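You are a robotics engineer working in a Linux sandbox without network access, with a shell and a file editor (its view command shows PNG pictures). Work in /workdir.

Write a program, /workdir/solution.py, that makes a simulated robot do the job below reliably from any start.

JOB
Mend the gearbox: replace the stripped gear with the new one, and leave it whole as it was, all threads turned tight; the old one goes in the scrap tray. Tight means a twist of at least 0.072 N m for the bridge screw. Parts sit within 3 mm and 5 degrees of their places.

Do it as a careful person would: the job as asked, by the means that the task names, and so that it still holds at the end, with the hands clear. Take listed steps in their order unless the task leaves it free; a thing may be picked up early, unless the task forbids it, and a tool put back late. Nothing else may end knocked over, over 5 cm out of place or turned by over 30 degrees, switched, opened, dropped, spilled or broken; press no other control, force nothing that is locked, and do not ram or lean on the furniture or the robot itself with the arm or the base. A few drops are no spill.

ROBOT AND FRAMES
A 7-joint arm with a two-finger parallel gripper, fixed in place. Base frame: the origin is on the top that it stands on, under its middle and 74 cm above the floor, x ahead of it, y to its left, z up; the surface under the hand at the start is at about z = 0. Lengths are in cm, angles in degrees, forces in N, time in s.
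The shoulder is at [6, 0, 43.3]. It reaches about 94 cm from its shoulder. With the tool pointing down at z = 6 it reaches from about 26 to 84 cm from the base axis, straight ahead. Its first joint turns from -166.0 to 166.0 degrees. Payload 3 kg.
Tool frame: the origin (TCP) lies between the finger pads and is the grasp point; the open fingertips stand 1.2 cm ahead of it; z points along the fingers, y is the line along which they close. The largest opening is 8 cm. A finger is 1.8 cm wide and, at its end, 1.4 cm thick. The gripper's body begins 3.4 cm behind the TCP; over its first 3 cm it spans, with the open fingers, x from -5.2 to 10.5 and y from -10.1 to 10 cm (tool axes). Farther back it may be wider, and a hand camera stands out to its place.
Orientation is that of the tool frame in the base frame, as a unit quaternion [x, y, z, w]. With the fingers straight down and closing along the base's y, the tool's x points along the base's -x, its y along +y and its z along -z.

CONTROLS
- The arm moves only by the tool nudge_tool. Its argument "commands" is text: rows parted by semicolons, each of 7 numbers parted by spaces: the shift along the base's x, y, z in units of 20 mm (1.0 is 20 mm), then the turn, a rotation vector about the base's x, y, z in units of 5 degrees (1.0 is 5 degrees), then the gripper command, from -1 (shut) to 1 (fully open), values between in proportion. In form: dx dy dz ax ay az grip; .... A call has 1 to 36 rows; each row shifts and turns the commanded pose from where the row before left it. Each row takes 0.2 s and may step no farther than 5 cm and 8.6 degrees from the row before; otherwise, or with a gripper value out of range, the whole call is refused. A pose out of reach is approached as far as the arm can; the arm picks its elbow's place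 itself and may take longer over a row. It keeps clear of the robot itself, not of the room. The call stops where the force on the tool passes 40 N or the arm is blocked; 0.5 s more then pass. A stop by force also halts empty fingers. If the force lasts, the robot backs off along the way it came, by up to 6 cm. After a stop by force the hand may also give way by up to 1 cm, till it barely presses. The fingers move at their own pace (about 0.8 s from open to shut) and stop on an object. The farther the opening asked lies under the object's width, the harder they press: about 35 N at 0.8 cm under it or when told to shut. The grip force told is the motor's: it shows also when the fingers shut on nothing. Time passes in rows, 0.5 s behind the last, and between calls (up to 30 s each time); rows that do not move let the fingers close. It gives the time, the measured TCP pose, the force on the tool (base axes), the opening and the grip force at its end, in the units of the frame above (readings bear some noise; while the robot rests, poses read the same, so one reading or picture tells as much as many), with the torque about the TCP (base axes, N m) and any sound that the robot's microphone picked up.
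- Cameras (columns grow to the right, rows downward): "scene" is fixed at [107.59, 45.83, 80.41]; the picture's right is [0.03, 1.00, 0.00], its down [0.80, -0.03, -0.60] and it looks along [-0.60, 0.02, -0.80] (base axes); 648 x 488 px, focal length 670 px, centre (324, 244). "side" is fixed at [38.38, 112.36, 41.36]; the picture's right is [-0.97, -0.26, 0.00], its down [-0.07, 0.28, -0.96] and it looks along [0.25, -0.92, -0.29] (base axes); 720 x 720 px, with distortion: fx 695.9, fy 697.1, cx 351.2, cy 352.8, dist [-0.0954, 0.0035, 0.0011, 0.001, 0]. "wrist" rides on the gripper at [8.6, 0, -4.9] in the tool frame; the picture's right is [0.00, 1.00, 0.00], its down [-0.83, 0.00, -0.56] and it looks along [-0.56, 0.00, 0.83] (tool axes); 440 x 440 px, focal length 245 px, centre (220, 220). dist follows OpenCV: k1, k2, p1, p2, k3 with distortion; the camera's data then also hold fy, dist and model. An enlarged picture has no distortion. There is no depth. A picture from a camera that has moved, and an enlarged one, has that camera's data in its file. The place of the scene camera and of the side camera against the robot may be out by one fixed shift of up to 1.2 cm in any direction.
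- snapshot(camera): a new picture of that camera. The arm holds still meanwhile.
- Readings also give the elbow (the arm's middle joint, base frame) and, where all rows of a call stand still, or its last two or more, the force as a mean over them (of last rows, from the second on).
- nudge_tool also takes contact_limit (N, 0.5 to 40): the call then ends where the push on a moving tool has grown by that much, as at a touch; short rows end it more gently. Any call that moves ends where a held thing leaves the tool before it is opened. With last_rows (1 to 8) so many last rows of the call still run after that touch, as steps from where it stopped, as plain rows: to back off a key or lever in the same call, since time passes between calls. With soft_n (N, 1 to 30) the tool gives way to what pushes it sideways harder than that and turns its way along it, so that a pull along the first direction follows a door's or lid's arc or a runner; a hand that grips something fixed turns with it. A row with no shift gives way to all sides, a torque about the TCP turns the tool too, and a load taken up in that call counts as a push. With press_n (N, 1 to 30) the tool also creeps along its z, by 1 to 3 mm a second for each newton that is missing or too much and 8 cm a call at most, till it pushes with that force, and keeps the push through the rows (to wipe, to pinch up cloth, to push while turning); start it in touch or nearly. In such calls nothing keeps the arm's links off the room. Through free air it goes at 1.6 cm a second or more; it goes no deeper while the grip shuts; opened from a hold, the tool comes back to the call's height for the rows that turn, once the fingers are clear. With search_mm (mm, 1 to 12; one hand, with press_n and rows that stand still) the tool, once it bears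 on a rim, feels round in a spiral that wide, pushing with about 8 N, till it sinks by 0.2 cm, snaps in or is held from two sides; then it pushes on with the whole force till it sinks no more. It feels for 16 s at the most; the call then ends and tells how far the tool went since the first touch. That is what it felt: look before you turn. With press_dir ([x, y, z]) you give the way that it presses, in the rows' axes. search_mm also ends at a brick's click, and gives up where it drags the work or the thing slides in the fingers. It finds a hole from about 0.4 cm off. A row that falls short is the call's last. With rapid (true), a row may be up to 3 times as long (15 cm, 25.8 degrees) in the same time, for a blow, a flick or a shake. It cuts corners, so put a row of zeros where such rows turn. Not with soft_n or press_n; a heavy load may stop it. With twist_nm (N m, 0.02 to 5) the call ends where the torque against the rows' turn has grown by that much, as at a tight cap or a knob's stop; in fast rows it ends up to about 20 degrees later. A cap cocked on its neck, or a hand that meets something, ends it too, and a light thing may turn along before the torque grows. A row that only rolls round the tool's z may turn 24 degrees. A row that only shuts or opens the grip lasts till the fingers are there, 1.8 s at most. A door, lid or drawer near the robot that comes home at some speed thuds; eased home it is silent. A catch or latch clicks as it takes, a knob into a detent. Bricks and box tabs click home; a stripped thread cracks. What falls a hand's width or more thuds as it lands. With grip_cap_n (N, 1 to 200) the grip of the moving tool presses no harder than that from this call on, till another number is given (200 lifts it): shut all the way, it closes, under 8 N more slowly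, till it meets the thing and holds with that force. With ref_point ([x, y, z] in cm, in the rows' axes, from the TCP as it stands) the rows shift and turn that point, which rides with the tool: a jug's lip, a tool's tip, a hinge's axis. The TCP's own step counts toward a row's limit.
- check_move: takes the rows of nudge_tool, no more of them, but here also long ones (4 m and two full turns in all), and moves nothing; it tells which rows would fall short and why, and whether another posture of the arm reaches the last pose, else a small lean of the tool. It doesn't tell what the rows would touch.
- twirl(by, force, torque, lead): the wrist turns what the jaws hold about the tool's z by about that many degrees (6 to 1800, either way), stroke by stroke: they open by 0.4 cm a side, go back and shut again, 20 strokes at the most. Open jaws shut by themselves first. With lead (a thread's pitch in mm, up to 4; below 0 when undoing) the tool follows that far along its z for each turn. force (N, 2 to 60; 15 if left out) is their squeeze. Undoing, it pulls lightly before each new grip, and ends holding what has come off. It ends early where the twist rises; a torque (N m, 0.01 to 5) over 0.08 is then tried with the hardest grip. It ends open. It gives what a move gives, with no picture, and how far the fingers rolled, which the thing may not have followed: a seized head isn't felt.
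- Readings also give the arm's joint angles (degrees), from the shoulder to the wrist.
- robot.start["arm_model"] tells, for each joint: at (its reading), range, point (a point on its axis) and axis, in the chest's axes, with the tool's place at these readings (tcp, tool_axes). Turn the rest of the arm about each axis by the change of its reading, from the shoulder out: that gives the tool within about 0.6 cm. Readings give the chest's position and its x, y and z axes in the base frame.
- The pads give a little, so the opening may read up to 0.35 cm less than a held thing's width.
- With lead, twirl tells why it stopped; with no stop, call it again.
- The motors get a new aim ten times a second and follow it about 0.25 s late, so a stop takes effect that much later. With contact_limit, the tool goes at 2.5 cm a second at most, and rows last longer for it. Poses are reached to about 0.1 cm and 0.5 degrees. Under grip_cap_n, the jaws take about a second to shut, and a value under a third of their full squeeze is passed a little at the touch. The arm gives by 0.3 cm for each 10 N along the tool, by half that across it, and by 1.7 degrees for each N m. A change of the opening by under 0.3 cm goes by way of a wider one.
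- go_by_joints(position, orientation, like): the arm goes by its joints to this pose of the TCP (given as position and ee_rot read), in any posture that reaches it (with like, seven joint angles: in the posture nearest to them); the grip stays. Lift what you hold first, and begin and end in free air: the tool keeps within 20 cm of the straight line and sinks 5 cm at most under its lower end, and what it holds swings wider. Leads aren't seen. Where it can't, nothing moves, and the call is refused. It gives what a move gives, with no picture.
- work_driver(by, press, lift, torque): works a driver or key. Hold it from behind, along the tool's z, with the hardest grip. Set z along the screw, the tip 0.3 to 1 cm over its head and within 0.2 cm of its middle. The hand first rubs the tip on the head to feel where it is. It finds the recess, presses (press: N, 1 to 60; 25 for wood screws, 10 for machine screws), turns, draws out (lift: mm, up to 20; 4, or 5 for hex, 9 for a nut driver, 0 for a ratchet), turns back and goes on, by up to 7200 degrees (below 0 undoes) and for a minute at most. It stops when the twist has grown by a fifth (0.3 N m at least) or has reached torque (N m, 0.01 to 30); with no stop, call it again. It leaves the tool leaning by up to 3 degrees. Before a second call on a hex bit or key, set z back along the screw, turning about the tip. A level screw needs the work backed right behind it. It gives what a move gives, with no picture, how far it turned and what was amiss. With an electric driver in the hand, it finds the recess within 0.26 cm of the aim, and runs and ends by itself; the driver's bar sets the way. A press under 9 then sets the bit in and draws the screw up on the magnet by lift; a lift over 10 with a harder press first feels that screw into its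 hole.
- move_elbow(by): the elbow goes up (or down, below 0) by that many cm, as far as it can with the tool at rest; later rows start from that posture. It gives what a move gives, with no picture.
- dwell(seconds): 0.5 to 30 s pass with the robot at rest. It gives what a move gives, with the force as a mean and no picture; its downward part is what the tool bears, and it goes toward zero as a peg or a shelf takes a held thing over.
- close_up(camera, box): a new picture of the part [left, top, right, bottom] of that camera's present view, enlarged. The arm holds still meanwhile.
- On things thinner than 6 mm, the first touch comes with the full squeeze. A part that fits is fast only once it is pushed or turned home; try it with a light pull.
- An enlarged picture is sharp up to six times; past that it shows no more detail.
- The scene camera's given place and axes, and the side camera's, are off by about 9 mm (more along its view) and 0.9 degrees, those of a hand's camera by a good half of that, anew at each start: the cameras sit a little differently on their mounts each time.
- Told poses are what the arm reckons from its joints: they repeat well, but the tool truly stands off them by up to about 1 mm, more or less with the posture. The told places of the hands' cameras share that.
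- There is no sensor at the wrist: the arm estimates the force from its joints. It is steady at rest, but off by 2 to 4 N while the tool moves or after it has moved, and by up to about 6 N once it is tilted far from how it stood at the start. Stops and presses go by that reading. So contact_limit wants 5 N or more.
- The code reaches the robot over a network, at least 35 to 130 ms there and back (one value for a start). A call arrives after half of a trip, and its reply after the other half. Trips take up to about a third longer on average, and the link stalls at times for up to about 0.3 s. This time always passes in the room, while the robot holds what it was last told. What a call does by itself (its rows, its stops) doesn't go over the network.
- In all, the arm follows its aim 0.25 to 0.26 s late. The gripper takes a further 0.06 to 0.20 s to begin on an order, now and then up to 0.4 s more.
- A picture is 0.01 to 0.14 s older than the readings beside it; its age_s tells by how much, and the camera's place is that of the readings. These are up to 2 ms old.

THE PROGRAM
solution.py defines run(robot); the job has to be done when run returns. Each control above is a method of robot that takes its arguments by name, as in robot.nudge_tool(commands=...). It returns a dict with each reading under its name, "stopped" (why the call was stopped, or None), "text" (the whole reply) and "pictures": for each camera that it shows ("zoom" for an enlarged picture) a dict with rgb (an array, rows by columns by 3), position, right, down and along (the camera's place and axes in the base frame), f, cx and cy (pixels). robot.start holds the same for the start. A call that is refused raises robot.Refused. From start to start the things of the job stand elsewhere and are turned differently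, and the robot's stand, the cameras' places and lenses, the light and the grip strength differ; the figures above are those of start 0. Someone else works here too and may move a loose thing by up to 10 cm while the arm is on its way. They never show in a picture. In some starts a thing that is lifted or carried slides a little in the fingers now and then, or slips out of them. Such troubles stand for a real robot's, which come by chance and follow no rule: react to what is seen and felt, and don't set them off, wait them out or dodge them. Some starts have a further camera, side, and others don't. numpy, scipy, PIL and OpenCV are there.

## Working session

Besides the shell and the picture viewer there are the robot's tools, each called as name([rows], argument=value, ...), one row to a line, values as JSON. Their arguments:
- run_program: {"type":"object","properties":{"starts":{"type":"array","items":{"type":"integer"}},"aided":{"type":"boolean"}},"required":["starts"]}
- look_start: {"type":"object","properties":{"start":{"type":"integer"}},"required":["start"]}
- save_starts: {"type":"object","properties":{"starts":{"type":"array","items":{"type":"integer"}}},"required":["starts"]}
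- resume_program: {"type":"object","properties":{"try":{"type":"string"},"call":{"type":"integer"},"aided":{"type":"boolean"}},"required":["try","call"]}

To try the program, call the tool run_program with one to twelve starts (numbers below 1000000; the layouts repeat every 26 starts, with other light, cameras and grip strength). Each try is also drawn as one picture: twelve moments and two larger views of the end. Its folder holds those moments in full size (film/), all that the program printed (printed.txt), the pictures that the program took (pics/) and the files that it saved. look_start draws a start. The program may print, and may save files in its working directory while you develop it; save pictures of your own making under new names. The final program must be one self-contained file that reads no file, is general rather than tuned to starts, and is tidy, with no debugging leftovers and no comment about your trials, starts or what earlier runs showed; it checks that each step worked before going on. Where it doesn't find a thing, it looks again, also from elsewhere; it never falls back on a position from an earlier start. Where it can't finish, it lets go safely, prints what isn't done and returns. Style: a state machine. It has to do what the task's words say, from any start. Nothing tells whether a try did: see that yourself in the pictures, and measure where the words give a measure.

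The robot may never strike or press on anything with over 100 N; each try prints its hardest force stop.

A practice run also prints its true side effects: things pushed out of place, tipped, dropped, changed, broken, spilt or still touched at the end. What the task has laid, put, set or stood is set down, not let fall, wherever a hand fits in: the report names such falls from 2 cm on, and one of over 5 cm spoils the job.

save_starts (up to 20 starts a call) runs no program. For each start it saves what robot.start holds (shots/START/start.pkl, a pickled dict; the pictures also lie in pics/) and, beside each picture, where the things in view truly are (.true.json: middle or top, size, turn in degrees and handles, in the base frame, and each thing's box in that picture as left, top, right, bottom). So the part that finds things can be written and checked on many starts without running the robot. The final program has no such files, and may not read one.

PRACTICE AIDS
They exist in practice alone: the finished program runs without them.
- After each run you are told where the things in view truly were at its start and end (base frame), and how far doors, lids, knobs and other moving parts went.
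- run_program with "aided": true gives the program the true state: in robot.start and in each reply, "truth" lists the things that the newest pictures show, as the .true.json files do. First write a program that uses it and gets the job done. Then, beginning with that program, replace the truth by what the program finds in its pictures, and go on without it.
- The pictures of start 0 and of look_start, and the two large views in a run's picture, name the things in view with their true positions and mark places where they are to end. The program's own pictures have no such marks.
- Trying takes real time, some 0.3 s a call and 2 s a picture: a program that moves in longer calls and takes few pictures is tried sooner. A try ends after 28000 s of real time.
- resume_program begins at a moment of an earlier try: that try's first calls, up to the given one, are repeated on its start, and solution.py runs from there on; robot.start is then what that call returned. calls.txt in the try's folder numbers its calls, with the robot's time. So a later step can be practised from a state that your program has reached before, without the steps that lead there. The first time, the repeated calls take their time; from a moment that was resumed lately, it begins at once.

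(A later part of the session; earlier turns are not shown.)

```bash
cd /workdir; cat src/f_job.py | head -420
```

```text
# ---------------------------------------------------------------- the job

CARRY_HEIGHT = 9.3          # of a held part's underside: clear of the shafts
FREE_HEIGHT = 13.0          # of the TCP of the empty hand
HOVER = 2.0                 # the last stretch of a way down, which is gone slowly
CROSSING_HEIGHT = 34.0      # of the TCP: clear of the standing leaflet
SURVEY_PLACES = ((0, 0, 0), (-16, -6, 0), (16, -6, 0))      # in the gearbox's frame
HEAD_TOUCH = 9.63           # height of the TCP with the shut fingers on a seated screw's head
THREAD_DEPTH = 0.49         # how far a screw rises till its thread lets go
STROKE = (85.0, 365.0)      # headings between which a screw is turned, from the arm's bearing
STROKE_LEAD = 0.08 * (STROKE[1] - STROKE[0]) / 360.0
TIGHT_PRESS = 33.0          # fingertips that slip on a head under this push twist it by 0.11 N m
ATTEMPTS = 6


class Trouble(Exception):
    """A step did not work."""


class Stuck(Trouble):
    """A part did not come free and has been put back."""


def must(worked, what):
    if not worked:
        raise Trouble(what)


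class Screw:
    """A bridge screw: where it stands and the TCP's height at a touch on its seated head."""

    def __init__(self, place):
        self.place, self.seated = place, HEAD_TOUCH
        self.low, self.high = np.add(STROKE, bearing(place - SHOULDER))
        self.tight = True

    def at(self, above):
        return at_height(self.place, self.seated + above)


class Job:
    """The state machine: each state does one step, checks it and names the next state."""

    def __init__(self, robot):
        self.robot = robot
        self.arm = Arm(robot)
        self.eye = Eye(robot, self.arm)
        self.gearbox = self.map = None
        self.screws = []
        self.mounted = {BRIDGE, BRASS, OLD}
        self.part = self.grip = None        # what is held, and its pose in the tool's frame
        self.width = 0.0                    # of the grip on it
        self.scrapped = False
        self.last_yaw = {}                  # how each part stood turned when it was last held
        self.blocked = []                   # poses of the tool that it could not come down to
        self.pinion = 0.0                   # how far the new gear stands turned on its shaft

    def run(self):
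        state, visits = self.find_gearbox, Counter()
        while state:
            visits[state] += 1
            if visits[state] > ATTEMPTS:
                state = self.give_up
            try:
                state = state()
            except Trouble as trouble:
                if self.part and not self.holding():
                    trouble = f"the {self.part.name} has slipped out"
                print(f"{state.__name__}: {trouble}")
                self.free_hand()

    # ------------------------------------------------------------ states

    def find_gearbox(self):
        scene = View(self.robot.snapshot(camera="scene")["pictures"]["scene"])
        places = [ends.mean(0) for ends in spot_bars(scene, BRIDGE_SEAT)]
        for place in places + [scene.on_plane(scene.centre, 0.0)]:
            view = self.overlook(place)
            for ends in spot_bars(view, BRIDGE_SEAT):
                if self.measure_gearbox(view, bridge_between(ends)):
                    return self.loosen_screws
        raise Trouble("the gearbox is not in sight")

    def loosen_screws(self):
        if not self.screws:
            self.feel_screws()
        for screw in self.screws:
            self.unscrew(screw)
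        return self.remove_bridge

    def remove_bridge(self):
        try:
            self.take_off(BRIDGE)
        except Stuck:
            print("remove_bridge: a screw still holds the bridge")
            return self.loosen_screws
        return self.remove_brass_gear

    def remove_brass_gear(self):
        self.take_off(BRASS)
        return self.scrap_old_gear

    def scrap_old_gear(self):
        if OLD in self.mounted or not self.check_scrap():
            tray = self.find_tray()
            self.fetch(OLD)
            self.lay_in_tray(tray)
            must(self.check_scrap(), "the stripped gear does not lie in the tray")
        return self.finish if NEW in self.mounted else self.fit_new_gear

    def fit_new_gear(self):
        self.fetch(NEW)
        offset = self.arm.heading - self.held().yaw

        def cost(turned):
            return abs(wrap(turned, PINION_PITCH)) + max(0.0, abs(wrap(turned + offset, 180.0)) - 35.0)

        self.pinion = self.fit_gear(min(WHEEL_PITCH * np.arange(WHEEL_TEETH), key=cost))
        return self.fit_brass_gear

    def fit_brass_gear(self):
        self.fetch(BRASS)
        meshing = -self.pinion * PINION_TEETH / WHEEL_TEETH
        across = self.held().yaw - self.arm.heading
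        self.fit_gear(across + wrap(meshing - across, WHEEL_PITCH))
        return self.fit_bridge

    def fit_bridge(self):
        self.fetch(BRIDGE)
        must(self.held().tilt < 5.0, "the bridge sits askew in the fingers")
        self.insert(self.seat(BRIDGE))
        self.release()
        gap = max(self.touch(screw.at(-HEAD_HEIGHT) + 0.26 * (self.gearbox.origin - screw.place),
                             self.along_bridge(screw.place)) for screw in self.screws)
        must(abs(gap) < 0.15, f"the bridge stays {gap:.1f} cm off the posts")
        self.mounted.add(BRIDGE)
        return self.tighten_screws

    def tighten_screws(self):
        loose = [screw for screw in self.screws if not screw.tight]
        for screw in loose:
            self.screw_in(screw)
        for screw in loose:
            self.tighten(screw)
        return self.finish

    def finish(self):
        if not self.check_scrap():
            return self.scrap_old_gear
        must(locate_bridge([self.survey().view], [self.seat(BRIDGE)]), "the bridge is not seen in its place")
        print("The gearbox is mended.")
        return None

    def give_up(self):
        steps = {"scrapping the stripped gear": self.scrapped,
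                 **{f"fitting the {part.name}": part in self.mounted for part in (NEW, BRASS, BRIDGE)},
                 "tightening the screws": all(screw.tight for screw in self.screws)}
        print("Not done:", ", ".join(step for step, done in steps.items() if not done) or "the last check")
        return None

    # ------------------------------------------------------------ moving

    def cruise(self):
        """The TCP's height for going across; a held part is carried no higher than it has to be."""
        if self.part is None:
            return FREE_HEIGHT
        held = self.held()
        return CARRY_HEIGHT + self.arm.position[2] - held.origin[2] + self.part.radius * abs(held.axes[2, 0])

    def way_up(self):
        """The rows that lead straight up to that height."""
        arm = self.arm
        return arm.plan(at_height(arm.aim, self.cruise()), step=2.0) if arm.aim[2] < self.cruise() - 0.2 else []

    def travel(self, point, heading, lean=(0, 0, 0), width=None):
        """Go to a point above the work: up, across and down."""
        arm = self.arm
        if arm.aim[2] > CROSSING_HEIGHT - 1.0:
            must(arm.swing(at_height(point, 26.0), heading, lean), "the way is blocked")
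        over = at_height(point, max(point[2], self.cruise()))
        rows = self.way_up() + arm.plan(over, heading, lean, width, step=3.2, hold=1)
        if point[2] < over[2] - 0.05:
            rows += arm.plan(point, step=2.0)
        must(arm.send(rows) and arm.settle(), "the hand does not get where it should")

    def lower(self, point, press=0.0):
        """Sink slowly to a point and press on by so many cm; gives how far above it the hand stays."""
        self.arm.move(point - press * UP, step=0.3, hold=2, contact_limit=14)
        return self.arm.position[2] - point[2]

    def touch(self, point, heading):
        """How far above a point the TCP stays when the shut fingers come down on what is there."""
        self.travel(point + 1.3 * UP, heading, width=0.0)
        above = self.lower(point, 0.3)
        self.arm.move(point + max(1.0, above + 0.5) * UP, step=0.7)
        return above

    def along_bridge(self, point):
        return self.arm.headings(point, self.gearbox.yaw, 180.0)[0]

    # ------------------------------------------------------------ looking

    def overlook(self, point):
        """A view straight down on all that lies round a point."""
        arm, outward = self.arm, bearing(point - SHOULDER)
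        place = at_height(point - 10.4 * unit(outward), 36.0)
        if np.linalg.norm(arm.aim - place) > 0.5:
            rows = self.way_up() + arm.plan(at_height(arm.aim, max(arm.aim[2], CROSSING_HEIGHT)), width=8.0)
            must(arm.send(rows) and arm.swing(place, outward + 360, 34 * unit(outward)), "the way is blocked")
        return self.eye.look()

    def survey(self, place=SURVEY_PLACES[0]):
        self.map = TableMap(self.overlook(self.gearbox(place)), self.gearbox)
        return self.map

    def inspect(self, point, radius=None):
        """A view from close above of what lies at a point, enlarged if a radius is given."""
        outward = bearing(point - SHOULDER)
        far = reach(point) > 68.0
        heading = outward + (360 if far else 180)
        self.travel(at_height(point - 5.5 * unit(heading), 14.0), heading,
                    (20 if far else 0) * unit(heading), 8.0)
        return self.eye.look(point, radius)

    def measure_gearbox(self, overview, rough):
        """Look at the bridge from all sides, which also shows how the camera sits on the hand."""
        outward = bearing(rough.origin - SHOULDER)
        first = outward + 360 + np.clip(wrap(rough.yaw + 90 - outward, 180.0), -15, 15)
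        views = [overview]
        for quarter, (back, z) in enumerate([(3.0, 17.0), (0.0, 18.0)] * 2):
            heading = first - 90 * quarter
            self.travel(at_height(rough.origin - back * unit(heading), z), heading)
            views.append(self.eye.look(rough.origin, 10.5))
        result = calibrate(views, rough)
        if result is None:
            return False
        self.eye.mount, bridge = result
        overview.correct(self.eye.mount)
        rims = np.array([[[end * SHAFT_SPAN, side * 1.9, -1.3] for side in (-1, 1)] for end in (1, -1)])
        yellow = sample(overview.tints()[1], overview.project(bridge(rims))).mean(1)
        self.gearbox = Pose.level(at_height(bridge.origin, 0.0), bridge.yaw + 180 * np.argmax(yellow))
        return abs(yellow[0] - yellow[1]) > 0.2

    def sightings(self, part, table):
        """The poses, or None, that a close look gives where a survey shows something like a part."""
        if part is BRIDGE:
            for ends in table.spot_bridges():
                view = self.inspect(ends.mean(0))
                yield (locate_bridge([view], [bridge_between(ends)], least=0.8)
                       or locate_fallen_bridge([table.view, view], ends))
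        elif part is SCREW:
            for rough in [rough for rough in table.spot_screws()
                          if locate_screw(self.eye.look(rough, 2.5), rough)]:
                yield locate_screw(self.inspect(rough, 2.5), rough)
        else:
            for far in [Wheel(self.eye.look(rough, 5.0), rough) for rough in table.spot_gears(part)]:
                if max(far.clear) > 0.24:
                    yield locate_gear(far, Wheel(self.inspect(far.rough, 5.0), far.rough), part)

    def find(self, part):
        """A loose part's pose, looked for from one place after another; None if it is not seen."""
        for place in SURVEY_PLACES:
            for pose in filter(None, self.sightings(part, self.survey(place))):
                return pose
        return None

    def see_bridge_in_hand(self):
        """Correct the grip by how the camera sees the held bridge, which may have slid or tipped."""
        ends = self.held()(BRIDGE_ENDS)
        seen = locate_bridge([self.eye.look()], [bridge_between(ends)], (0.5, 0.2, 0.5, 0.2, 10.0, 1.0))
        if seen and np.abs(seen.local(ends).mean(0) - BRIDGE_THICK / 2 * UP).max() + 0.1 * seen.tilt > 0.3:
            self.grip = self.arm.pose.inverse() @ seen

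    def find_tray(self):
        for place in SURVEY_PLACES:
            tray = spot_tray(self.survey(place).view, self.gearbox.origin)
            if tray is not None:
                return tray
        raise Trouble("the scrap tray is not in sight")

    def check_scrap(self):
        tray = self.find_tray()
        self.scrapped = self.map.shows_in_tray(OLD, tray)
        return self.scrapped

    # ------------------------------------------------------------ picking and placing

    def seat(self, part, turned=0.0):
        return self.gearbox.moved(part.seat, turned * UP)

    def held(self):
        return self.arm.pose @ self.grip

    def holding(self):
        return self.part is not None and abs(self.arm.opening - self.width) < max(0.35, 0.14 * self.width)

    def slanting(self):
        return np.linalg.norm(self.arm.lean) > SLANT - 5.0

    def approach(self, part, pose):
        """Where, at which heading and at which slant the hand gets at a part with most room.  Only
        slanting fingers can stand a lying part up."""
        outward, lean = bearing(pose.origin - SHOULDER), lean_to_reach(pose.origin)
        if part in (BRIDGE, SCREW) or (part is BRASS and not lean):
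            headings = self.arm.headings(pose.origin, pose.yaw, 90.0 if part is BRASS else 180.0)
        else:
            headings = outward + np.arange(315.0 if lean else 90.0, 376.0, 5.0)
        angles = [(heading, min(35.0, lean / max(0.01, np.cos(np.radians(heading - outward)))))
                  for heading in headings]
        if part is SCREW and can_reach(pose.origin, pose.facing, SLANT):
            angles.append((self.arm.headings(pose.origin, pose.facing)[0], SLANT))
        if part is FALLEN:
            middle = pose(WHEEL_THICK / 2 * UP)
            depths = [1.4 * abs(pose.axes[:, 2] @ unit(heading + 90.0)) - 0.2 for heading, _ in angles]
            ways = [(at_height(middle, max(middle[2] - depth, 1.4))
                     + FINGERTIP * np.sin(np.radians(slant)) * unit(heading), heading, slant)
                    for depth, (heading, slant) in zip(depths, angles)]
        else:
            ways = [(pose([x, 0.0, 0.0]), *way) for way in angles
                    for x in (np.arange(-6.0, 7.0) if part is BRIDGE else [0.0])]

        def cost(way):
            place, heading, slant = way
            tool = grip_pose(part, place, heading, slant)
            off_middle = np.linalg.norm(place - pose.origin) if part is BRIDGE else 0.0
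            along, across, _ = np.abs(pose.axes[:, 2] @ tool.axes)
            blocked = any(np.abs(tool(HAND) - other(HAND)).max() < 3.0 for other in self.blocked)
            return (self.map.crowding(tool(HAND)) + self.map.overlap(tool(finger_ends(part.width + 1.6)))
                    + (3.0 + 0.5 * off_middle) * (off_middle > 0.1) + (6.0 + 25.0 * along) * across
                    + 12.0 * blocked + (-6.0 if slant == SLANT else 0.1 * slant)
                    + 0.001 * abs(heading - self.arm.heading))

        return min(ways, key=cost)

    def lay_flat(self, part):
        """A loose part's pose on the table, where it is first laid if it has fallen otherwise, with
        its x as near as can be to how it was last held; None if it is not seen."""
        for _ in range(5):
            pose = self.find(part)
            if pose is None:
                return None
            if part.lies_flat(pose):
                turned = self.last_yaw.get(part, pose.yaw) - pose.yaw
                return pose.moved(spin=(turned - wrap(turned, part.symmetry)) * UP)
            if part in (BRIDGE, SCREW) and pose.tilt > part.rest.tilt + 55.0:
                self.topple(part, pose)
                continue
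            self.pick_loose(part, pose)
            if pose.tilt > 70.0 and self.part is FALLEN and self.width > 5.1:
                self.turn_face_down()
            self.put_aside()
        raise Trouble(f"the {part.name} does not come to lie on the table")

    def fetch(self, part):
        """Take a part from wherever it lies, or else from its place in the gearbox."""
        pose = None if part in self.mounted else self.find(part) if part is OLD else self.lay_flat(part)
        if pose:
            self.pick_loose(part, pose)
        else:
            must(part is not SCREW and (part is not OLD or NEW not in self.mounted),
                 f"the {part.name} is not in sight")
            pose = self.seat(part)
            self.pick(part, pose, pose.origin, self.along_bridge(pose.origin))

    def topple(self, part, pose):
        """Push over a bridge that stands on its edge, or a screw that stands on its head."""
        top = pose.origin + (FINGERTIP + 0.35) * UP
        toward = max(pose.yaw + np.arange(90.0, 450.0, 180.0 if part is BRIDGE else 45.0),
                     key=lambda way: self.map.at(self.map.room, top + np.outer((-2.5, 2.5), unit(way))).min())
        start = top - 2.0 * unit(toward)
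        self.travel(start + HOVER * UP, self.arm.headings(top, toward, 180.0)[0], width=0.0)
        must(self.lower(start) < 0.4, f"the fingers do not get beside the {part.name}")
        self.arm.move(top + 0.4 * unit(toward), step=0.3, contact_limit=10)

    def turn_face_down(self):
        """Draw the lower rim of a gear held across its wheel over the housing's edge, which turns it
        in the fingers so far that it will come to lie flat."""
        arm, inward = self.arm, self.gearbox.yaw - 90.0
        edge = self.gearbox([6.0, HOUSING_HALF[1], HOUSING_TOP + FINGERTIP + 0.3])
        ahead = abs(wrap(arm.heading - self.held().facing)) < 90.0
        self.travel(edge - 3.3 * unit(inward), arm.headings(edge, inward + 180.0 * (not ahead))[0])
        arm.move(edge + 1.8 * unit(inward), step=0.3, hold=1, contact_limit=30)
        wheel = Pose.level(self.held()(WHEEL_THICK / 2 * UP), inward).moved(spin=(0, -50, 0))
        self.grip = arm.pose.inverse() @ wheel.moved(-WHEEL_THICK / 2 * UP)

    def pick_loose(self, part, pose):
        taken = part if part in (BRIDGE, SCREW) or part.lies_flat(pose) else FALLEN
        self.pick(taken, pose, *self.approach(taken, pose))

    def pick(self, part, pose, place, heading, slant=0.0):
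        """Take a part that stands at a pose, or a little higher, by a place on it and lift it free."""
        tool = grip_pose(part, place, heading, slant)
        self.travel(tool.origin + 1.5 * HOVER * UP, heading, slant * unit(heading), part.width + 1.6)
        short = self.lower(tool.origin)
        self.blocked += [tool] * int(short > 0.4 and part not in self.mounted)
        must(short < 1.6, f"the fingers do not get round the {part.name}")
        raised = (short + 0.1 if short > 0.15 else 0.0) * UP
        self.grasp(part, Pose(pose.origin + raised, pose.axes), tool.origin + raised)
        clear = max(0.6, SHAFT_TOP + 0.7 - pose.origin[2]) if pose.origin[2] > 1.0 else 0.6
        free = self.arm.move(self.arm.position + clear * UP, step=0.4, contact_limit=14)
        must(self.holding(), "the hand is empty")
        if free and part is BRIDGE:
            self.see_bridge_in_hand()
            free = part not in self.mounted or self.held().tilt < 4.0
        if not free:
            self.lower(tool.origin + raised)
            self.release()
            raise Stuck(f"the {part.name} does not come free")
        self.mounted.discard(part)

    def grasp(self, part, pose, point):
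        """Shut the fingers, with the TCP at a point, on a part that stands at a pose."""
        arm = self.arm
        arm.send(arm.plan(point, hold=1) + arm.plan(width=0.0, hold=4))
        widths = (part.width - 0.25, part.width + 0.25)
        if part is FALLEN:
            widths = (4.0 if pose.tilt > 70.0 else 2.3, 6.2)
        if not widths[0] < arm.opening < widths[1]:
            arm.move(width=part.width + 1.6, hold=3)
            raise Trouble(f"the fingers have missed the {part.name}")
```

```bash
cd /workdir; sed -n 420,700p src/f_job.py
```

```text
            raise Trouble(f"the fingers have missed the {part.name}")
        self.part, self.grip, self.width = part, arm.pose.inverse() @ pose, arm.opening
        self.grip.origin[1] = 0.0

    def bring(self, pose, above):
        """Carry the held part to above a pose; gives the TCP's place for the pose itself."""
        tool = pose @ self.grip.inverse()
        heading, lean = attitude(tool.axes)
        headings = self.arm.headings(tool.origin, heading)
        must(headings, f"the wrist cannot turn the {self.part.name} so")
        self.travel(tool.origin + above * UP, headings[0], lean)
        must(self.holding(), "the hand is empty")
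        return tool.origin

    def release(self, gap=1.2):
        """Take the push off the held part and open the fingers by a gap."""
        arm = self.arm
        self.last_yaw[self.part] = self.held().yaw
        rows = arm.plan(at_height(arm.aim, max(arm.aim[2], arm.position[2])), hold=1)
        arm.send(rows + arm.plan(width=self.part.width + gap, hold=3))
        self.part = self.grip = None

    def set_down(self, pose):
        """Lower the held part, which may have slid down a little in the fingers, till it rests at a
        pose, and let go; False if something is in the way."""
        rests = self.lower(self.bring(pose, HOVER), 0.15) < 1.0
        if rests:
            self.release()
        return rests

    def on_its_rim(self, place, heading, slant=0.0):
        """The pose in which the held gear touches down at a place with the fingers so slanted."""
        axes = tool_axes(heading, slant * unit(heading)) @ self.grip.axes
        return Pose(place + np.max(np.dot(GEAR_SHAPE, [np.hypot(*axes[:2, 2]), -axes[2, 2]])) * UP, axes)

    def put_aside(self):
        """Set the held part down on a free spot of the table; a screw so that slanting fingers can take it."""
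        arm, part = self.arm, self.part
        slant, twist = (SLANT, arm.heading - self.held().facing) if part is SCREW else (0.0, 0.0)
        for _ in range(3):
            spot = self.map.parking(part, arm.heading, slant, twist)
            if spot is None:
                break
            place, heading = spot[0], spot[1] + twist
            if part is FALLEN:
                pose = self.on_its_rim(place, heading)
            else:
                pose = Pose.level(place, heading + self.held().yaw - arm.heading) @ part.rest
            if self.set_down(pose):
                return
            self.map.block(place)
        raise Trouble(f"there is no room for the {part.name}")

    def free_hand(self):
        """After a trouble: set down what is still held and draw the hand back."""
        arm = self.arm
        try:
            if self.holding():
                self.put_aside()
        except Trouble:
            self.lower(at_height(arm.aim, FINGERTIP))
        if self.part:
            self.release()
        arm.send(arm.plan(width=max(arm.width, arm.opening + 0.8), hold=2) + self.way_up())

    def take_off(self, part):
        """Lift a part out of the gearbox, or from where it has fallen, and lay it flat on the table."""
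        if part in self.mounted or not self.lay_flat(part):
            self.survey()
            self.fetch(part)
            self.put_aside()
            must(self.lay_flat(part), f"the {part.name} is not seen on the table")

    def lay_in_tray(self, tray):
        """Set the stripped gear down in the tray, once a look from above shows the tray to be there."""
        for z in (14.0, 14.0, 20.0, 20.0, 26.0):
            place = tray - (1.3 if lean_to_reach(tray) else 0.0) * unit(bearing(tray - SHOULDER))
            _, heading, slant = self.approach(OLD, Pose.level(place, 0.0))
            pose = self.on_its_rim(place, heading, slant)
            self.bring(pose, z - (pose @ self.grip.inverse()).origin[2])
            seen = spot_tray(self.eye.look(), tray)
            if seen is not None and np.linalg.norm(seen - tray) < 1.5 and self.set_down(pose):
                return
            tray = tray if seen is None else seen
        raise Trouble("the stripped gear does not come down in the tray")

    def insert(self, seat):
        """Slide the held part down its shaft as far as it goes; gives the TCP's place for its seat."""
        arm, part = self.arm, self.part
        caught = max(0.25, SHAFT_TOP - 1.2 - seat.origin[2])
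        point = self.bring(seat, CARRY_HEIGHT - seat.origin[2])
        if self.lower(point, 0.2) > caught:
            arm.move(hold=2, press_n=10, search_mm=6)
            arm.adopt()
            point = at_height(arm.position, point[2])
            must(self.lower(point, 0.2) < caught, f"the {part.name} does not go onto its shaft")
        must(self.holding(), "the hand is empty")
        return point

    def fit_gear(self, turned):
        """Put the held gear on its shaft, turned so or by half a turn more, and push it home with
        the fingertips.  While it rides on the next gear's teeth it is turned by parts of a tooth.
        Gives how it stands turned in the end."""
        arm, part = self.arm, self.part
        middle = bearing(self.seat(part).origin - SHOULDER) + np.mean(Arm.ROLL_RANGE)
        heading = arm.heading - self.held().yaw + self.seat(part, turned).yaw
        turned += 180.0 * (abs(wrap(heading - middle)) > 90.0)
        point = self.insert(self.seat(part, turned))
        heading = arm.heading
        for teeth in (0.33, -0.33, 0.5, 0.17, -0.17, 0.0):
            self.release(0.7)
            short = self.lower(point, 0.45)
            standing = self.seat(part, turned + arm.heading - heading).moved((short + 0.15) * UP)
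            if short < 0.2:
                self.mounted.add(part)
                return standing.yaw - self.gearbox.yaw
            self.grasp(part, standing, point + (short + 0.15) * UP)
            arm.send(arm.plan(arm.aim + 0.4 * UP, step=0.2) + arm.plan(heading=heading + teeth * WHEEL_PITCH))
            self.lower(point, 0.2)
        raise Trouble(f"the {part.name} does not mesh")

    # ------------------------------------------------------------ the screws

    def feel_head(self, screw):
        """How far a screw's head stands above its seat."""
        return self.touch(screw.at(0.0), self.along_bridge(screw.place))

    def pinch(self, screw, heading, proud):
        """Open the fingers, turn the wrist to a heading and shut them on a screw's head."""
        arm = self.arm
        point = screw.at(0.6 * np.clip(proud, 0.0, THREAD_DEPTH) - 0.29)
        rows = arm.plan(width=1.8, hold=1) + arm.plan(point + 0.25 * UP, lean=(0, 0, 0), step=0.6)
        rows += arm.plan(heading=heading, spin=22.0, hold=1) + arm.plan(point, hold=1)
        if not arm.send(rows + arm.plan(width=0.0, hold=3)):
            arm.move(hold=3)
        must(0.6 < arm.opening < 1.0, "the fingers have missed a screw")

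    def let_go_of_screw(self):
        self.arm.send(self.arm.plan(width=1.8, hold=2) + self.arm.plan(self.arm.aim + 1.0 * UP, step=0.6))

    def feel_screws(self):
        """Find the screws by touch; what they are off by corrects all later pictures."""
        screws = [Screw(self.gearbox([end * SCREW_SPAN, 0, 0])) for end in (-1, 1)]
        for screw in screws:
            screw.seated += self.feel_head(screw)
            must(abs(screw.seated - HEAD_TOUCH) < 0.25, "a screw's head is not where it should be")
            for heading in (screw.low + 90, screw.low):
                self.pinch(screw, heading, 0.0)
                across = self.arm.axes[:, 1]
                screw.place = screw.place + at_height(across, 0) * ((self.arm.position - screw.place) @ across)
            self.let_go_of_screw()
        shift = (screws[0].place + screws[1].place) / 2 - self.gearbox.origin
        self.eye.shift = self.eye.shift + shift
        self.gearbox = Pose(self.gearbox.origin + shift, self.gearbox.axes)
        self.screws = screws

    def unscrew(self, screw):
        """Turn a screw out of its thread, stroke by stroke, and leave it standing in the bridge."""
        arm = self.arm
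        screw.tight = False
        proud = self.feel_head(screw)
        for _ in range(12):
            self.pinch(screw, screw.low, proud)
            arm.move(heading=screw.high, spin=22.0)
            proud += STROKE_LEAD
            if proud > THREAD_DEPTH:
                start = arm.position
                arm.move(start + 0.35 * UP, step=0.12, hold=2)
                free = arm.position[2] - start[2] > 0.2 and arm.opening > 0.6
                arm.move(start + 0.1 * UP, step=0.12)
                if free:
                    return self.let_go_of_screw()
        raise Trouble("a screw does not come out of its thread")

    def put_back(self, screw):
        """Take a screw that has fallen out and stand it in its hole.  Only slanting fingers can stand
        it up, so it may first have to be laid where they have room."""
        arm = self.arm
        for _ in range(3):
            self.fetch(SCREW)
            if self.slanting():
                break
            self.put_aside()
        must(self.part, "there is no room to stand a screw up")
        inward = bearing(self.gearbox.origin - screw.place)
        middle = bearing(screw.place - SHOULDER) + 180.0
        upright = Pose.level(at_height(screw.place, SCREW.seat[2]), middle - 80 * np.sign(wrap(inward - middle)))
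        point = self.bring(upright, HOVER)
        arm.move(point + 0.8 * unit(inward) + 0.8 * UP, step=0.5)
        on_bridge = self.lower(point + 0.8 * unit(inward))
        for step in range(20):
            spot = point + 0.08 * np.sqrt(step) * unit(137.5 * step)
            arm.send(arm.plan(at_height(arm.aim, point[2] + on_bridge + 0.3))
                     + arm.plan(spot + (on_bridge + 0.3) * UP, hold=1))
            must(self.holding(), "the hand is empty")
            if self.lower(spot + on_bridge * UP, 0.4) < -0.17:
                self.release(0.8)
                return
        raise Trouble("a screw does not find its hole")

    def screw_in(self, screw):
        """Turn a screw in, stroke by stroke, till its head is felt to sit on the bridge."""
        arm = self.arm
        for _ in range(5):
            proud = self.feel_head(screw)
            if proud < -0.2:
                self.put_back(screw)
                continue
            if proud < 0.04:
                return
            for _ in range(int(min(proud, THREAD_DEPTH) / STROKE_LEAD) + 2):
                self.pinch(screw, screw.high, proud)
                push = arm.plan(arm.aim - 0.1 * UP) if proud > THREAD_DEPTH / 2 else []
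                arm.send(push + arm.plan(heading=screw.low, spin=22.0))
                proud = min(proud, THREAD_DEPTH) - STROKE_LEAD
            self.let_go_of_screw()
        raise Trouble("a screw does not go in")

    def press_head(self, screw, heading):
        """Push the shut fingertips squarely on a screw's head; False if they do not bear on it."""
        arm = self.arm
        arm.move(screw.at(0.3), lean=(0, 0, 0))
        arm.move(heading=heading, spin=20.0)
        arm.settle()
        arm.move(hold=3)
        unloaded, step = arm.force, -0.8 * UP
        for _ in range(7):
            if not arm.move(arm.aim + step, step=0.2, hold=3):
                return False
            force = arm.force - unloaded
            if force[2] > TIGHT_PRESS - 1.5 and np.hypot(*force[:2]) < 3.0:
                break
            step = at_height(0.02 * force, -0.03 * (TIGHT_PRESS + 2.0 - force[2]))
        return force[2] > TIGHT_PRESS - 4.0 and abs(arm.position[2] - screw.seated) < 0.1

    def tighten(self, screw):
        """Twist with the fingertips pressed on the head, which does not depend on the grip's strength."""
        arm = self.arm
        self.travel(screw.at(1.0), screw.low + 175, width=0.0)
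        twists = 0
        for _ in range(6):
            if self.press_head(screw, screw.low + 175):
                twists += arm.move(heading=arm.heading - 70, spin=5.0) and arm.position[2] > screw.seated - 0.1
            arm.move(at_height(arm.aim, screw.seated + 0.4), step=0.8)
            screw.tight = twists == 3
            if screw.tight:
                return
        raise Trouble("the fingertips do not hold on a screw's head")


def run(robot):
    Job(robot).run()
```

```bash
cd /workdir; cat src/c_vision.py
```

```text
# ---------------------------------------------------------------- the parts

BRIDGE_HALF = np.array([9.0, 1.2])     # half its length and width
BRIDGE_THICK = 0.6
BRIDGE_ENDS = np.array([[end * BRIDGE_HALF[0], 0.0, BRIDGE_THICK / 2] for end in (-1, 1)])
BRIDGE_SEAT = 7.4                      # height of the posts
SCREW_SPAN = 7.9                       # from the middle shaft to a screw
SHAFT_SPAN = 3.8                       # from the middle shaft to an outer one
SHAFT_TOP = 8.2
WHEEL_TEETH, WHEEL_RADIUS, WHEEL_THICK = 26, 2.8, 0.8
PINION_TEETH, PINION_RADIUS, PINION_TOP = 12, 1.4, 2.2
WHEEL_PITCH, PINION_PITCH = 360.0 / WHEEL_TEETH, 360.0 / PINION_TEETH
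HOUSING_HALF, HOUSING_TOP = (10.0, 4.5), 4.1
MOTOR_RADIUS, MOTOR_END = 1.8, 10.0
LITTER_HEIGHT = 3.2                    # of the other things that lie on the table
BORDER_SLOPE = 4.0                     # of the leaflet and what else stands on the robot's side
TRAY_HEIGHT, TRAY_FLOOR = 2.8, 0.4
HEAD_HEIGHT = 0.4
SCREW_SHAPE = ((0.4, 0.4, 0.8), (0.2, -0.8, 0.4))      # radius and ends of the head and the shank
GEAR_SHAPE = ((2.8, 0.0), (2.8, 0.8), (0.75, 3.1))     # radius and height of its corners
SLANT = 45.0                           # of the fingers when they take a screw to stand it up


class Pose:
    """A part's place (the middle of its underside; a screw's middle) and its axes."""

    def __init__(self, origin, axes):
        self.origin, self.axes = np.array(origin, float), np.array(axes, float)

    @classmethod
    def level(cls, origin, yaw):
        return cls(origin, turn(yaw * UP))

    @property
    def yaw(self):
        return bearing(self.axes[:, 0])

    @property
    def tilt(self):
        return float(np.degrees(np.arccos(np.clip(self.axes[2, 2], -1, 1))))

    @property
    def facing(self):
        """The heading that a lying part turns its underside to."""
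        return bearing(-self.axes[:, 2])

    def __call__(self, points):
        """Points of the part's own frame in the outer frame."""
        return np.asarray(points, float) @ self.axes.T + self.origin

    def local(self, points):
        return (np.asarray(points, float) - self.origin) @ self.axes

    def __matmul__(self, other):
        return Pose(self(other.origin), self.axes @ other.axes)

    def inverse(self):
        return Pose(-self.origin @ self.axes, self.axes.T)

    def moved(self, shift=(0, 0, 0), spin=(0, 0, 0)):
        """Shifted along and turned about its own axes."""
        return self @ Pose(shift, turn(spin))


class Part:
    """A loose part: how far above its place the fingertips take it, how wide it is there, half its
    length, its seat in the gearbox, the turn after which it looks the same, the ranges of its
    tints against the table's, and how it rests on the table."""

    def __init__(self, name, tip, width, radius, seat, symmetry, colour=None, rest=Pose.level((0, 0, 0), 0)):
        self.name, self.tip, self.width, self.radius = name, tip, width, radius
        self.seat, self.symmetry, self.colour, self.rest = np.array(seat, float), symmetry, colour, rest

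    def lies_flat(self, pose):
        return pose.origin[2] < 0.45 and abs(pose.tilt - self.rest.tilt) < 3.0


BRIDGE = Part("bridge", 0.1, 2.35, BRIDGE_HALF[0], (0, 0, BRIDGE_SEAT), 180.0)
BRASS = Part("brass gear", 0.97, 2.16, WHEEL_RADIUS, (SHAFT_SPAN, 0, 5.3), WHEEL_PITCH,
             ((0.04, 0.3), (0.22, 0.9), (-1.2, 0.6)))
OLD = Part("stripped gear", 2.3, 1.5, WHEEL_RADIUS, (0, 0, 4.2), 180.0,
           ((-0.14, 0.3), (-0.3, -0.03), (-1.7, -0.55)))
NEW = Part("new gear", 2.3, 1.5, WHEEL_RADIUS, (0, 0, 4.2), 180.0,
           ((-0.12, -0.02), (-0.24, -0.08), (-0.45, 0.8)))
FALLEN = Part("fallen gear", -FINGERTIP, 5.45, WHEEL_RADIUS, (0, 0, 0), 360.0)      # taken by its rim
SCREW = Part("screw", -0.27, 0.76, 0.8, (SCREW_SPAN, 0, 8.45), 360.0, rest=Pose(0.3 * UP, turn((0, -77, 0))))


# ---------------------------------------------------------------- pictures

class View:
    """A picture with its camera, whose told pose is corrected by mount (in its own axes) and by
    shift (in the base frame)."""

    def __init__(self, picture, mount=np.zeros(6), shift=np.zeros(3)):
        self.rgb = cv2.GaussianBlur(np.asarray(picture["rgb"], np.float32), (0, 0), 0.6)
        told = np.column_stack([picture["right"], picture["down"], picture["along"]])
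        self.told = Pose(picture["position"] + shift, Rotation.from_matrix(told).as_matrix())
        self.focal = picture["f"]
        self.centre = np.array([picture["cx"], picture["cy"]]) - 0.5
        self.correct(mount)

    def correct(self, mount):
        self.camera = self.told.moved(mount[:3], mount[3:])

    def project(self, points):
        local = self.camera.local(points)
        return local[..., :2] / np.maximum(local[..., 2:], 1e-3) * self.focal + self.centre

    def on_plane(self, pixels, z):
        """Where the rays of these pixels meet the level plane at z."""
        flat = (np.asarray(pixels, float) - self.centre) / self.focal
        rays = np.concatenate([flat, np.ones_like(flat[..., :1])], -1) @ self.camera.axes.T
        drop = np.minimum(rays[..., 2:], -1e-3)
        return self.camera.origin + rays * (z - self.camera.origin[2]) / drop

    def shows(self, pixels, margin=1.0):
        size = np.array(self.rgb.shape[1::-1]) - 1
        return np.all((pixels >= margin) & (pixels <= size - margin), axis=-1)

    def scale(self, point):
        """Pixels per cm at a point."""
        return self.focal / self.camera.local(point)[2]

    def blue(self):
        red, green, blue = np.moveaxis(self.rgb, -1, 0)
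        return blue - (red + green) / 2

    def tints(self):
        """Redness, yellowness and brightness, as logarithms."""
        red, green, blue = np.moveaxis(np.log(self.rgb + 6.0), -1, 0)
        return (cv2.GaussianBlur(red - green, (0, 0), 0.8), cv2.GaussianBlur(green - blue, (0, 0), 0.8),
                np.log(self.rgb.mean(-1) + 6.0))


class Eye:
    """The wrist camera."""

    def __init__(self, robot, arm):
        self.robot, self.arm = robot, arm
        self.mount, self.shift = np.zeros(6), np.zeros(3)
        self.wide = View(robot.start["pictures"]["wrist"])
        self.place = arm.pose.inverse() @ self.wide.told

    def look(self, middle=None, radius=None):
        """The whole view, or an enlarged one of a ball."""
        size = len(self.wide.rgb)
        corner, side = np.zeros(2), size
        if radius:
            self.wide.told = self.arm.pose @ self.place
            self.wide.correct(self.mount)
            side = min(size, 2.4 * radius * self.wide.scale(middle))
            corner = np.clip(self.wide.project(middle) - side / 2, 0, size - side)
        box = [int(value) for value in (*corner, *(corner + side))]
        return View(self.robot.close_up(camera="wrist", box=box)["pictures"]["zoom"],
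                    self.mount, self.shift)


def sample(image, pixels):
    return ndimage.map_coordinates(image, [pixels[..., 1], pixels[..., 0]], order=1, mode="nearest")


def blobs(mask, least):
    """The pixels (column, row) of each connected patch of a mask."""
    count, labels, stats, _ = cv2.connectedComponentsWithStats(mask.astype(np.uint8))
    return [np.argwhere(labels == label)[:, ::-1] for label in range(1, count)
            if stats[label, cv2.CC_STAT_AREA] >= least]


# ---------------------------------------------------------------- the bridge

def spot_bars(view, z):
    """The ends of the blue bars that could be the bridge, taken to lie at z; the best match first."""
    blue = view.blue()
    mask = (blue > 25) & (blue > 0.42 * view.rgb[..., 2])
    mask = cv2.morphologyEx(mask.astype(np.uint8), cv2.MORPH_CLOSE, np.ones((3, 3), np.uint8))
    found = []
    for pixels in blobs(mask, 120):
        points = view.on_plane(pixels, z + BRIDGE_THICK / 2)
        middle, (length, width), yaw = cv2.minAreaRect(points[:, :2].astype(np.float32))
        if length < width:
            length, width, yaw = width, length, yaw + 90
        middle = at_height(middle, points[0, 2])
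        misfit = abs(length - 2 * BRIDGE_HALF[0] - 0.3) + 2 * abs(width - 2 * BRIDGE_HALF[1] - 0.4)
        if misfit < (3.0 if z else 8.0) and reach(middle) < 95:
            found.append((misfit, middle + np.outer((-0.5, 0.5), length * unit(yaw))))
    return [ends for _, ends in sorted(found, key=lambda item: item[0])]


def bridge_between(ends, roll=0.0):
    """The bridge's pose with the middles of its end faces at these points."""
    along = ends[1] - ends[0]
    pitch = np.degrees(np.arcsin(along[2] / np.linalg.norm(along)))
    centre = Pose.level(ends.mean(0), bearing(along)).moved(spin=(0, -pitch, 0)).moved(spin=(roll, 0, 0))
    return centre.moved(-BRIDGE_THICK / 2 * UP)


def bridge_outline(view, pose, reach):
    """Pair points of the bridge's outline with the blue edges within reach (cm) of them.

    Gives the points (bridge frame), the edges' pixels, their normals, and which share of the
    outline in view was found.
    """
    corners = np.array([[x * BRIDGE_HALF[0], y * BRIDGE_HALF[1], z]
                        for x in (-1, 1) for y in (-1, 1) for z in (0.0, BRIDGE_THICK)])
    flat = view.project(pose(corners))
    hull = ConvexHull(flat).vertices
    points, normals = [], []
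    for first, second in zip(hull, np.roll(hull, -1)):
        length = np.linalg.norm(corners[second] - corners[first])
        if length > 1.0:
            parts = np.linspace(0.25 / length, 1 - 0.25 / length, 40 if length > 5 else 14)[:, None]
            along = (flat[second] - flat[first]) / np.linalg.norm(flat[second] - flat[first])
            points.append(corners[first] + parts * (corners[second] - corners[first]))
            normals.append(np.tile([along[1], -along[0]], (len(parts), 1)))
    points, normals = np.concatenate(points), np.concatenate(normals)
    pixels = view.project(pose(points))
    span = max(3.0, reach * view.scale(pose.origin))
    offsets = np.arange(-span - 3, span + 3.01, 0.5)
    profiles = sample(view.blue(), pixels[:, None] + offsets[:, None] * normals[:, None])
    drops = profiles[:, :-4] - profiles[:, 4:]
    inner, outer = profiles[:, :-12], profiles[:, 12:]
    real = (inner > 25) & (outer < 0.35 * inner)
    best = np.argmax(np.where(real, drops[:, 4:-4], -1), axis=1)
    rows = np.arange(len(points))
    near = best[:, None] + 4 + np.arange(-4, 5)
    weights = np.maximum(drops[rows[:, None], near], 1e-3) ** 2
    edges = pixels + normals * ((weights * offsets[near + 2]).sum(1) / weights.sum(1))[:, None]
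    good = real[rows, best] & view.shows(edges, 3.0)
    in_view = max(view.shows(pixels, 3.0).mean(), 0.7)
    return points[good], edges[good], normals[good], good.mean() / in_view


def fit_bridge(views, posed, spreads, reaches=(1.0, 0.4, 0.15, 0.15)):
    """Fit numbers, each within about its spread of zero, so that the bridge posed(numbers)
    matches its outline in all views.  Gives them and the share of the outline that agrees."""
    numbers = np.zeros(len(spreads))
    for reach in reaches:
        pose = posed(numbers)
        pairs = [bridge_outline(view, pose, reach) for view in views]

        def gaps(trial):
            pose = posed(trial)
            return np.concatenate([((view.project(pose(points)) - edges) * normals).sum(1)
                                   for view, (points, edges, normals, _) in zip(views, pairs)])

        numbers = least_squares(lambda trial: np.append(gaps(trial), trial / spreads), numbers,
                                loss="soft_l1" if reach > 0.3 else "cauchy", x_scale=spreads).x
    final = gaps(numbers)
    agree = np.mean([pair[3] for pair in pairs]) * (np.abs(final) < 1.5).mean() if len(final) else 0.0
    return numbers, agree


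def locate_bridge(views, roughs, spreads=(2.0, 2.0, 0.001, 0.001, 0.001, 10.0), least=0.6):
    """The bridge's pose within about these shifts and turns of one of some rough ones, or None."""
    best = None
    for rough in roughs:
        numbers, agree = fit_bridge(views, lambda trial: rough.moved(trial[:3], trial[3:]), np.array(spreads))
        if agree > least:
            best, least = rough.moved(numbers[:3], numbers[3:]), agree
    return best


def locate_fallen_bridge(views, ends):
    """The bridge's pose, lying or standing on its edge at any height and slope, from two views of
    which the first shows it between ends; or None."""
    rays = [[views[0].on_plane(pixel, z) for z in np.arange(0.3, 9.0, 0.3)] for pixel in views[0].project(ends)]
    pairs = np.array([(first, second) for first in rays[0] for second in rays[1]])
    lines = pairs[:, :1] + np.linspace(0.03, 0.97, 20)[:, None] * np.diff(pairs, axis=1)
    depth = ndimage.distance_transform_edt(views[1].blue() > 25) / views[1].scale(ends.mean(0))
    misfit = np.abs(np.linalg.norm(pairs[:, 1] - pairs[:, 0], axis=1) - 2 * BRIDGE_HALF[0] - 0.3)
    best = pairs[np.argmax(sample(depth, views[1].project(lines)).mean(1) - 0.1 * misfit)]
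    pose = locate_bridge(views, [bridge_between(best, roll) for roll in (0.0, 45.0, 90.0, -45.0)],
                         (1.0, 1.0, 1.0, 20.0, 5.0, 5.0))
    return pose and bridge_between(pose(BRIDGE_ENDS), 90.0 * (abs(pose.axes[2, 1]) > 0.85))


def calibrate(views, rough):
    """The camera's mount and the bridge's pose from views all round it, or None."""
    def posed(numbers):
        for view in views:
            view.correct(numbers[3:])
        return rough.moved([*numbers[:2], 0.0], numbers[2] * UP)

    numbers, agree = fit_bridge(views, posed, np.array([2.0, 2.0, 10.0] + [1.0] * 6),
                                reaches=(1.8, 1.0, 0.4, 0.15, 0.15))
    return (numbers[3:], posed(numbers)) if agree > 0.7 else None
```

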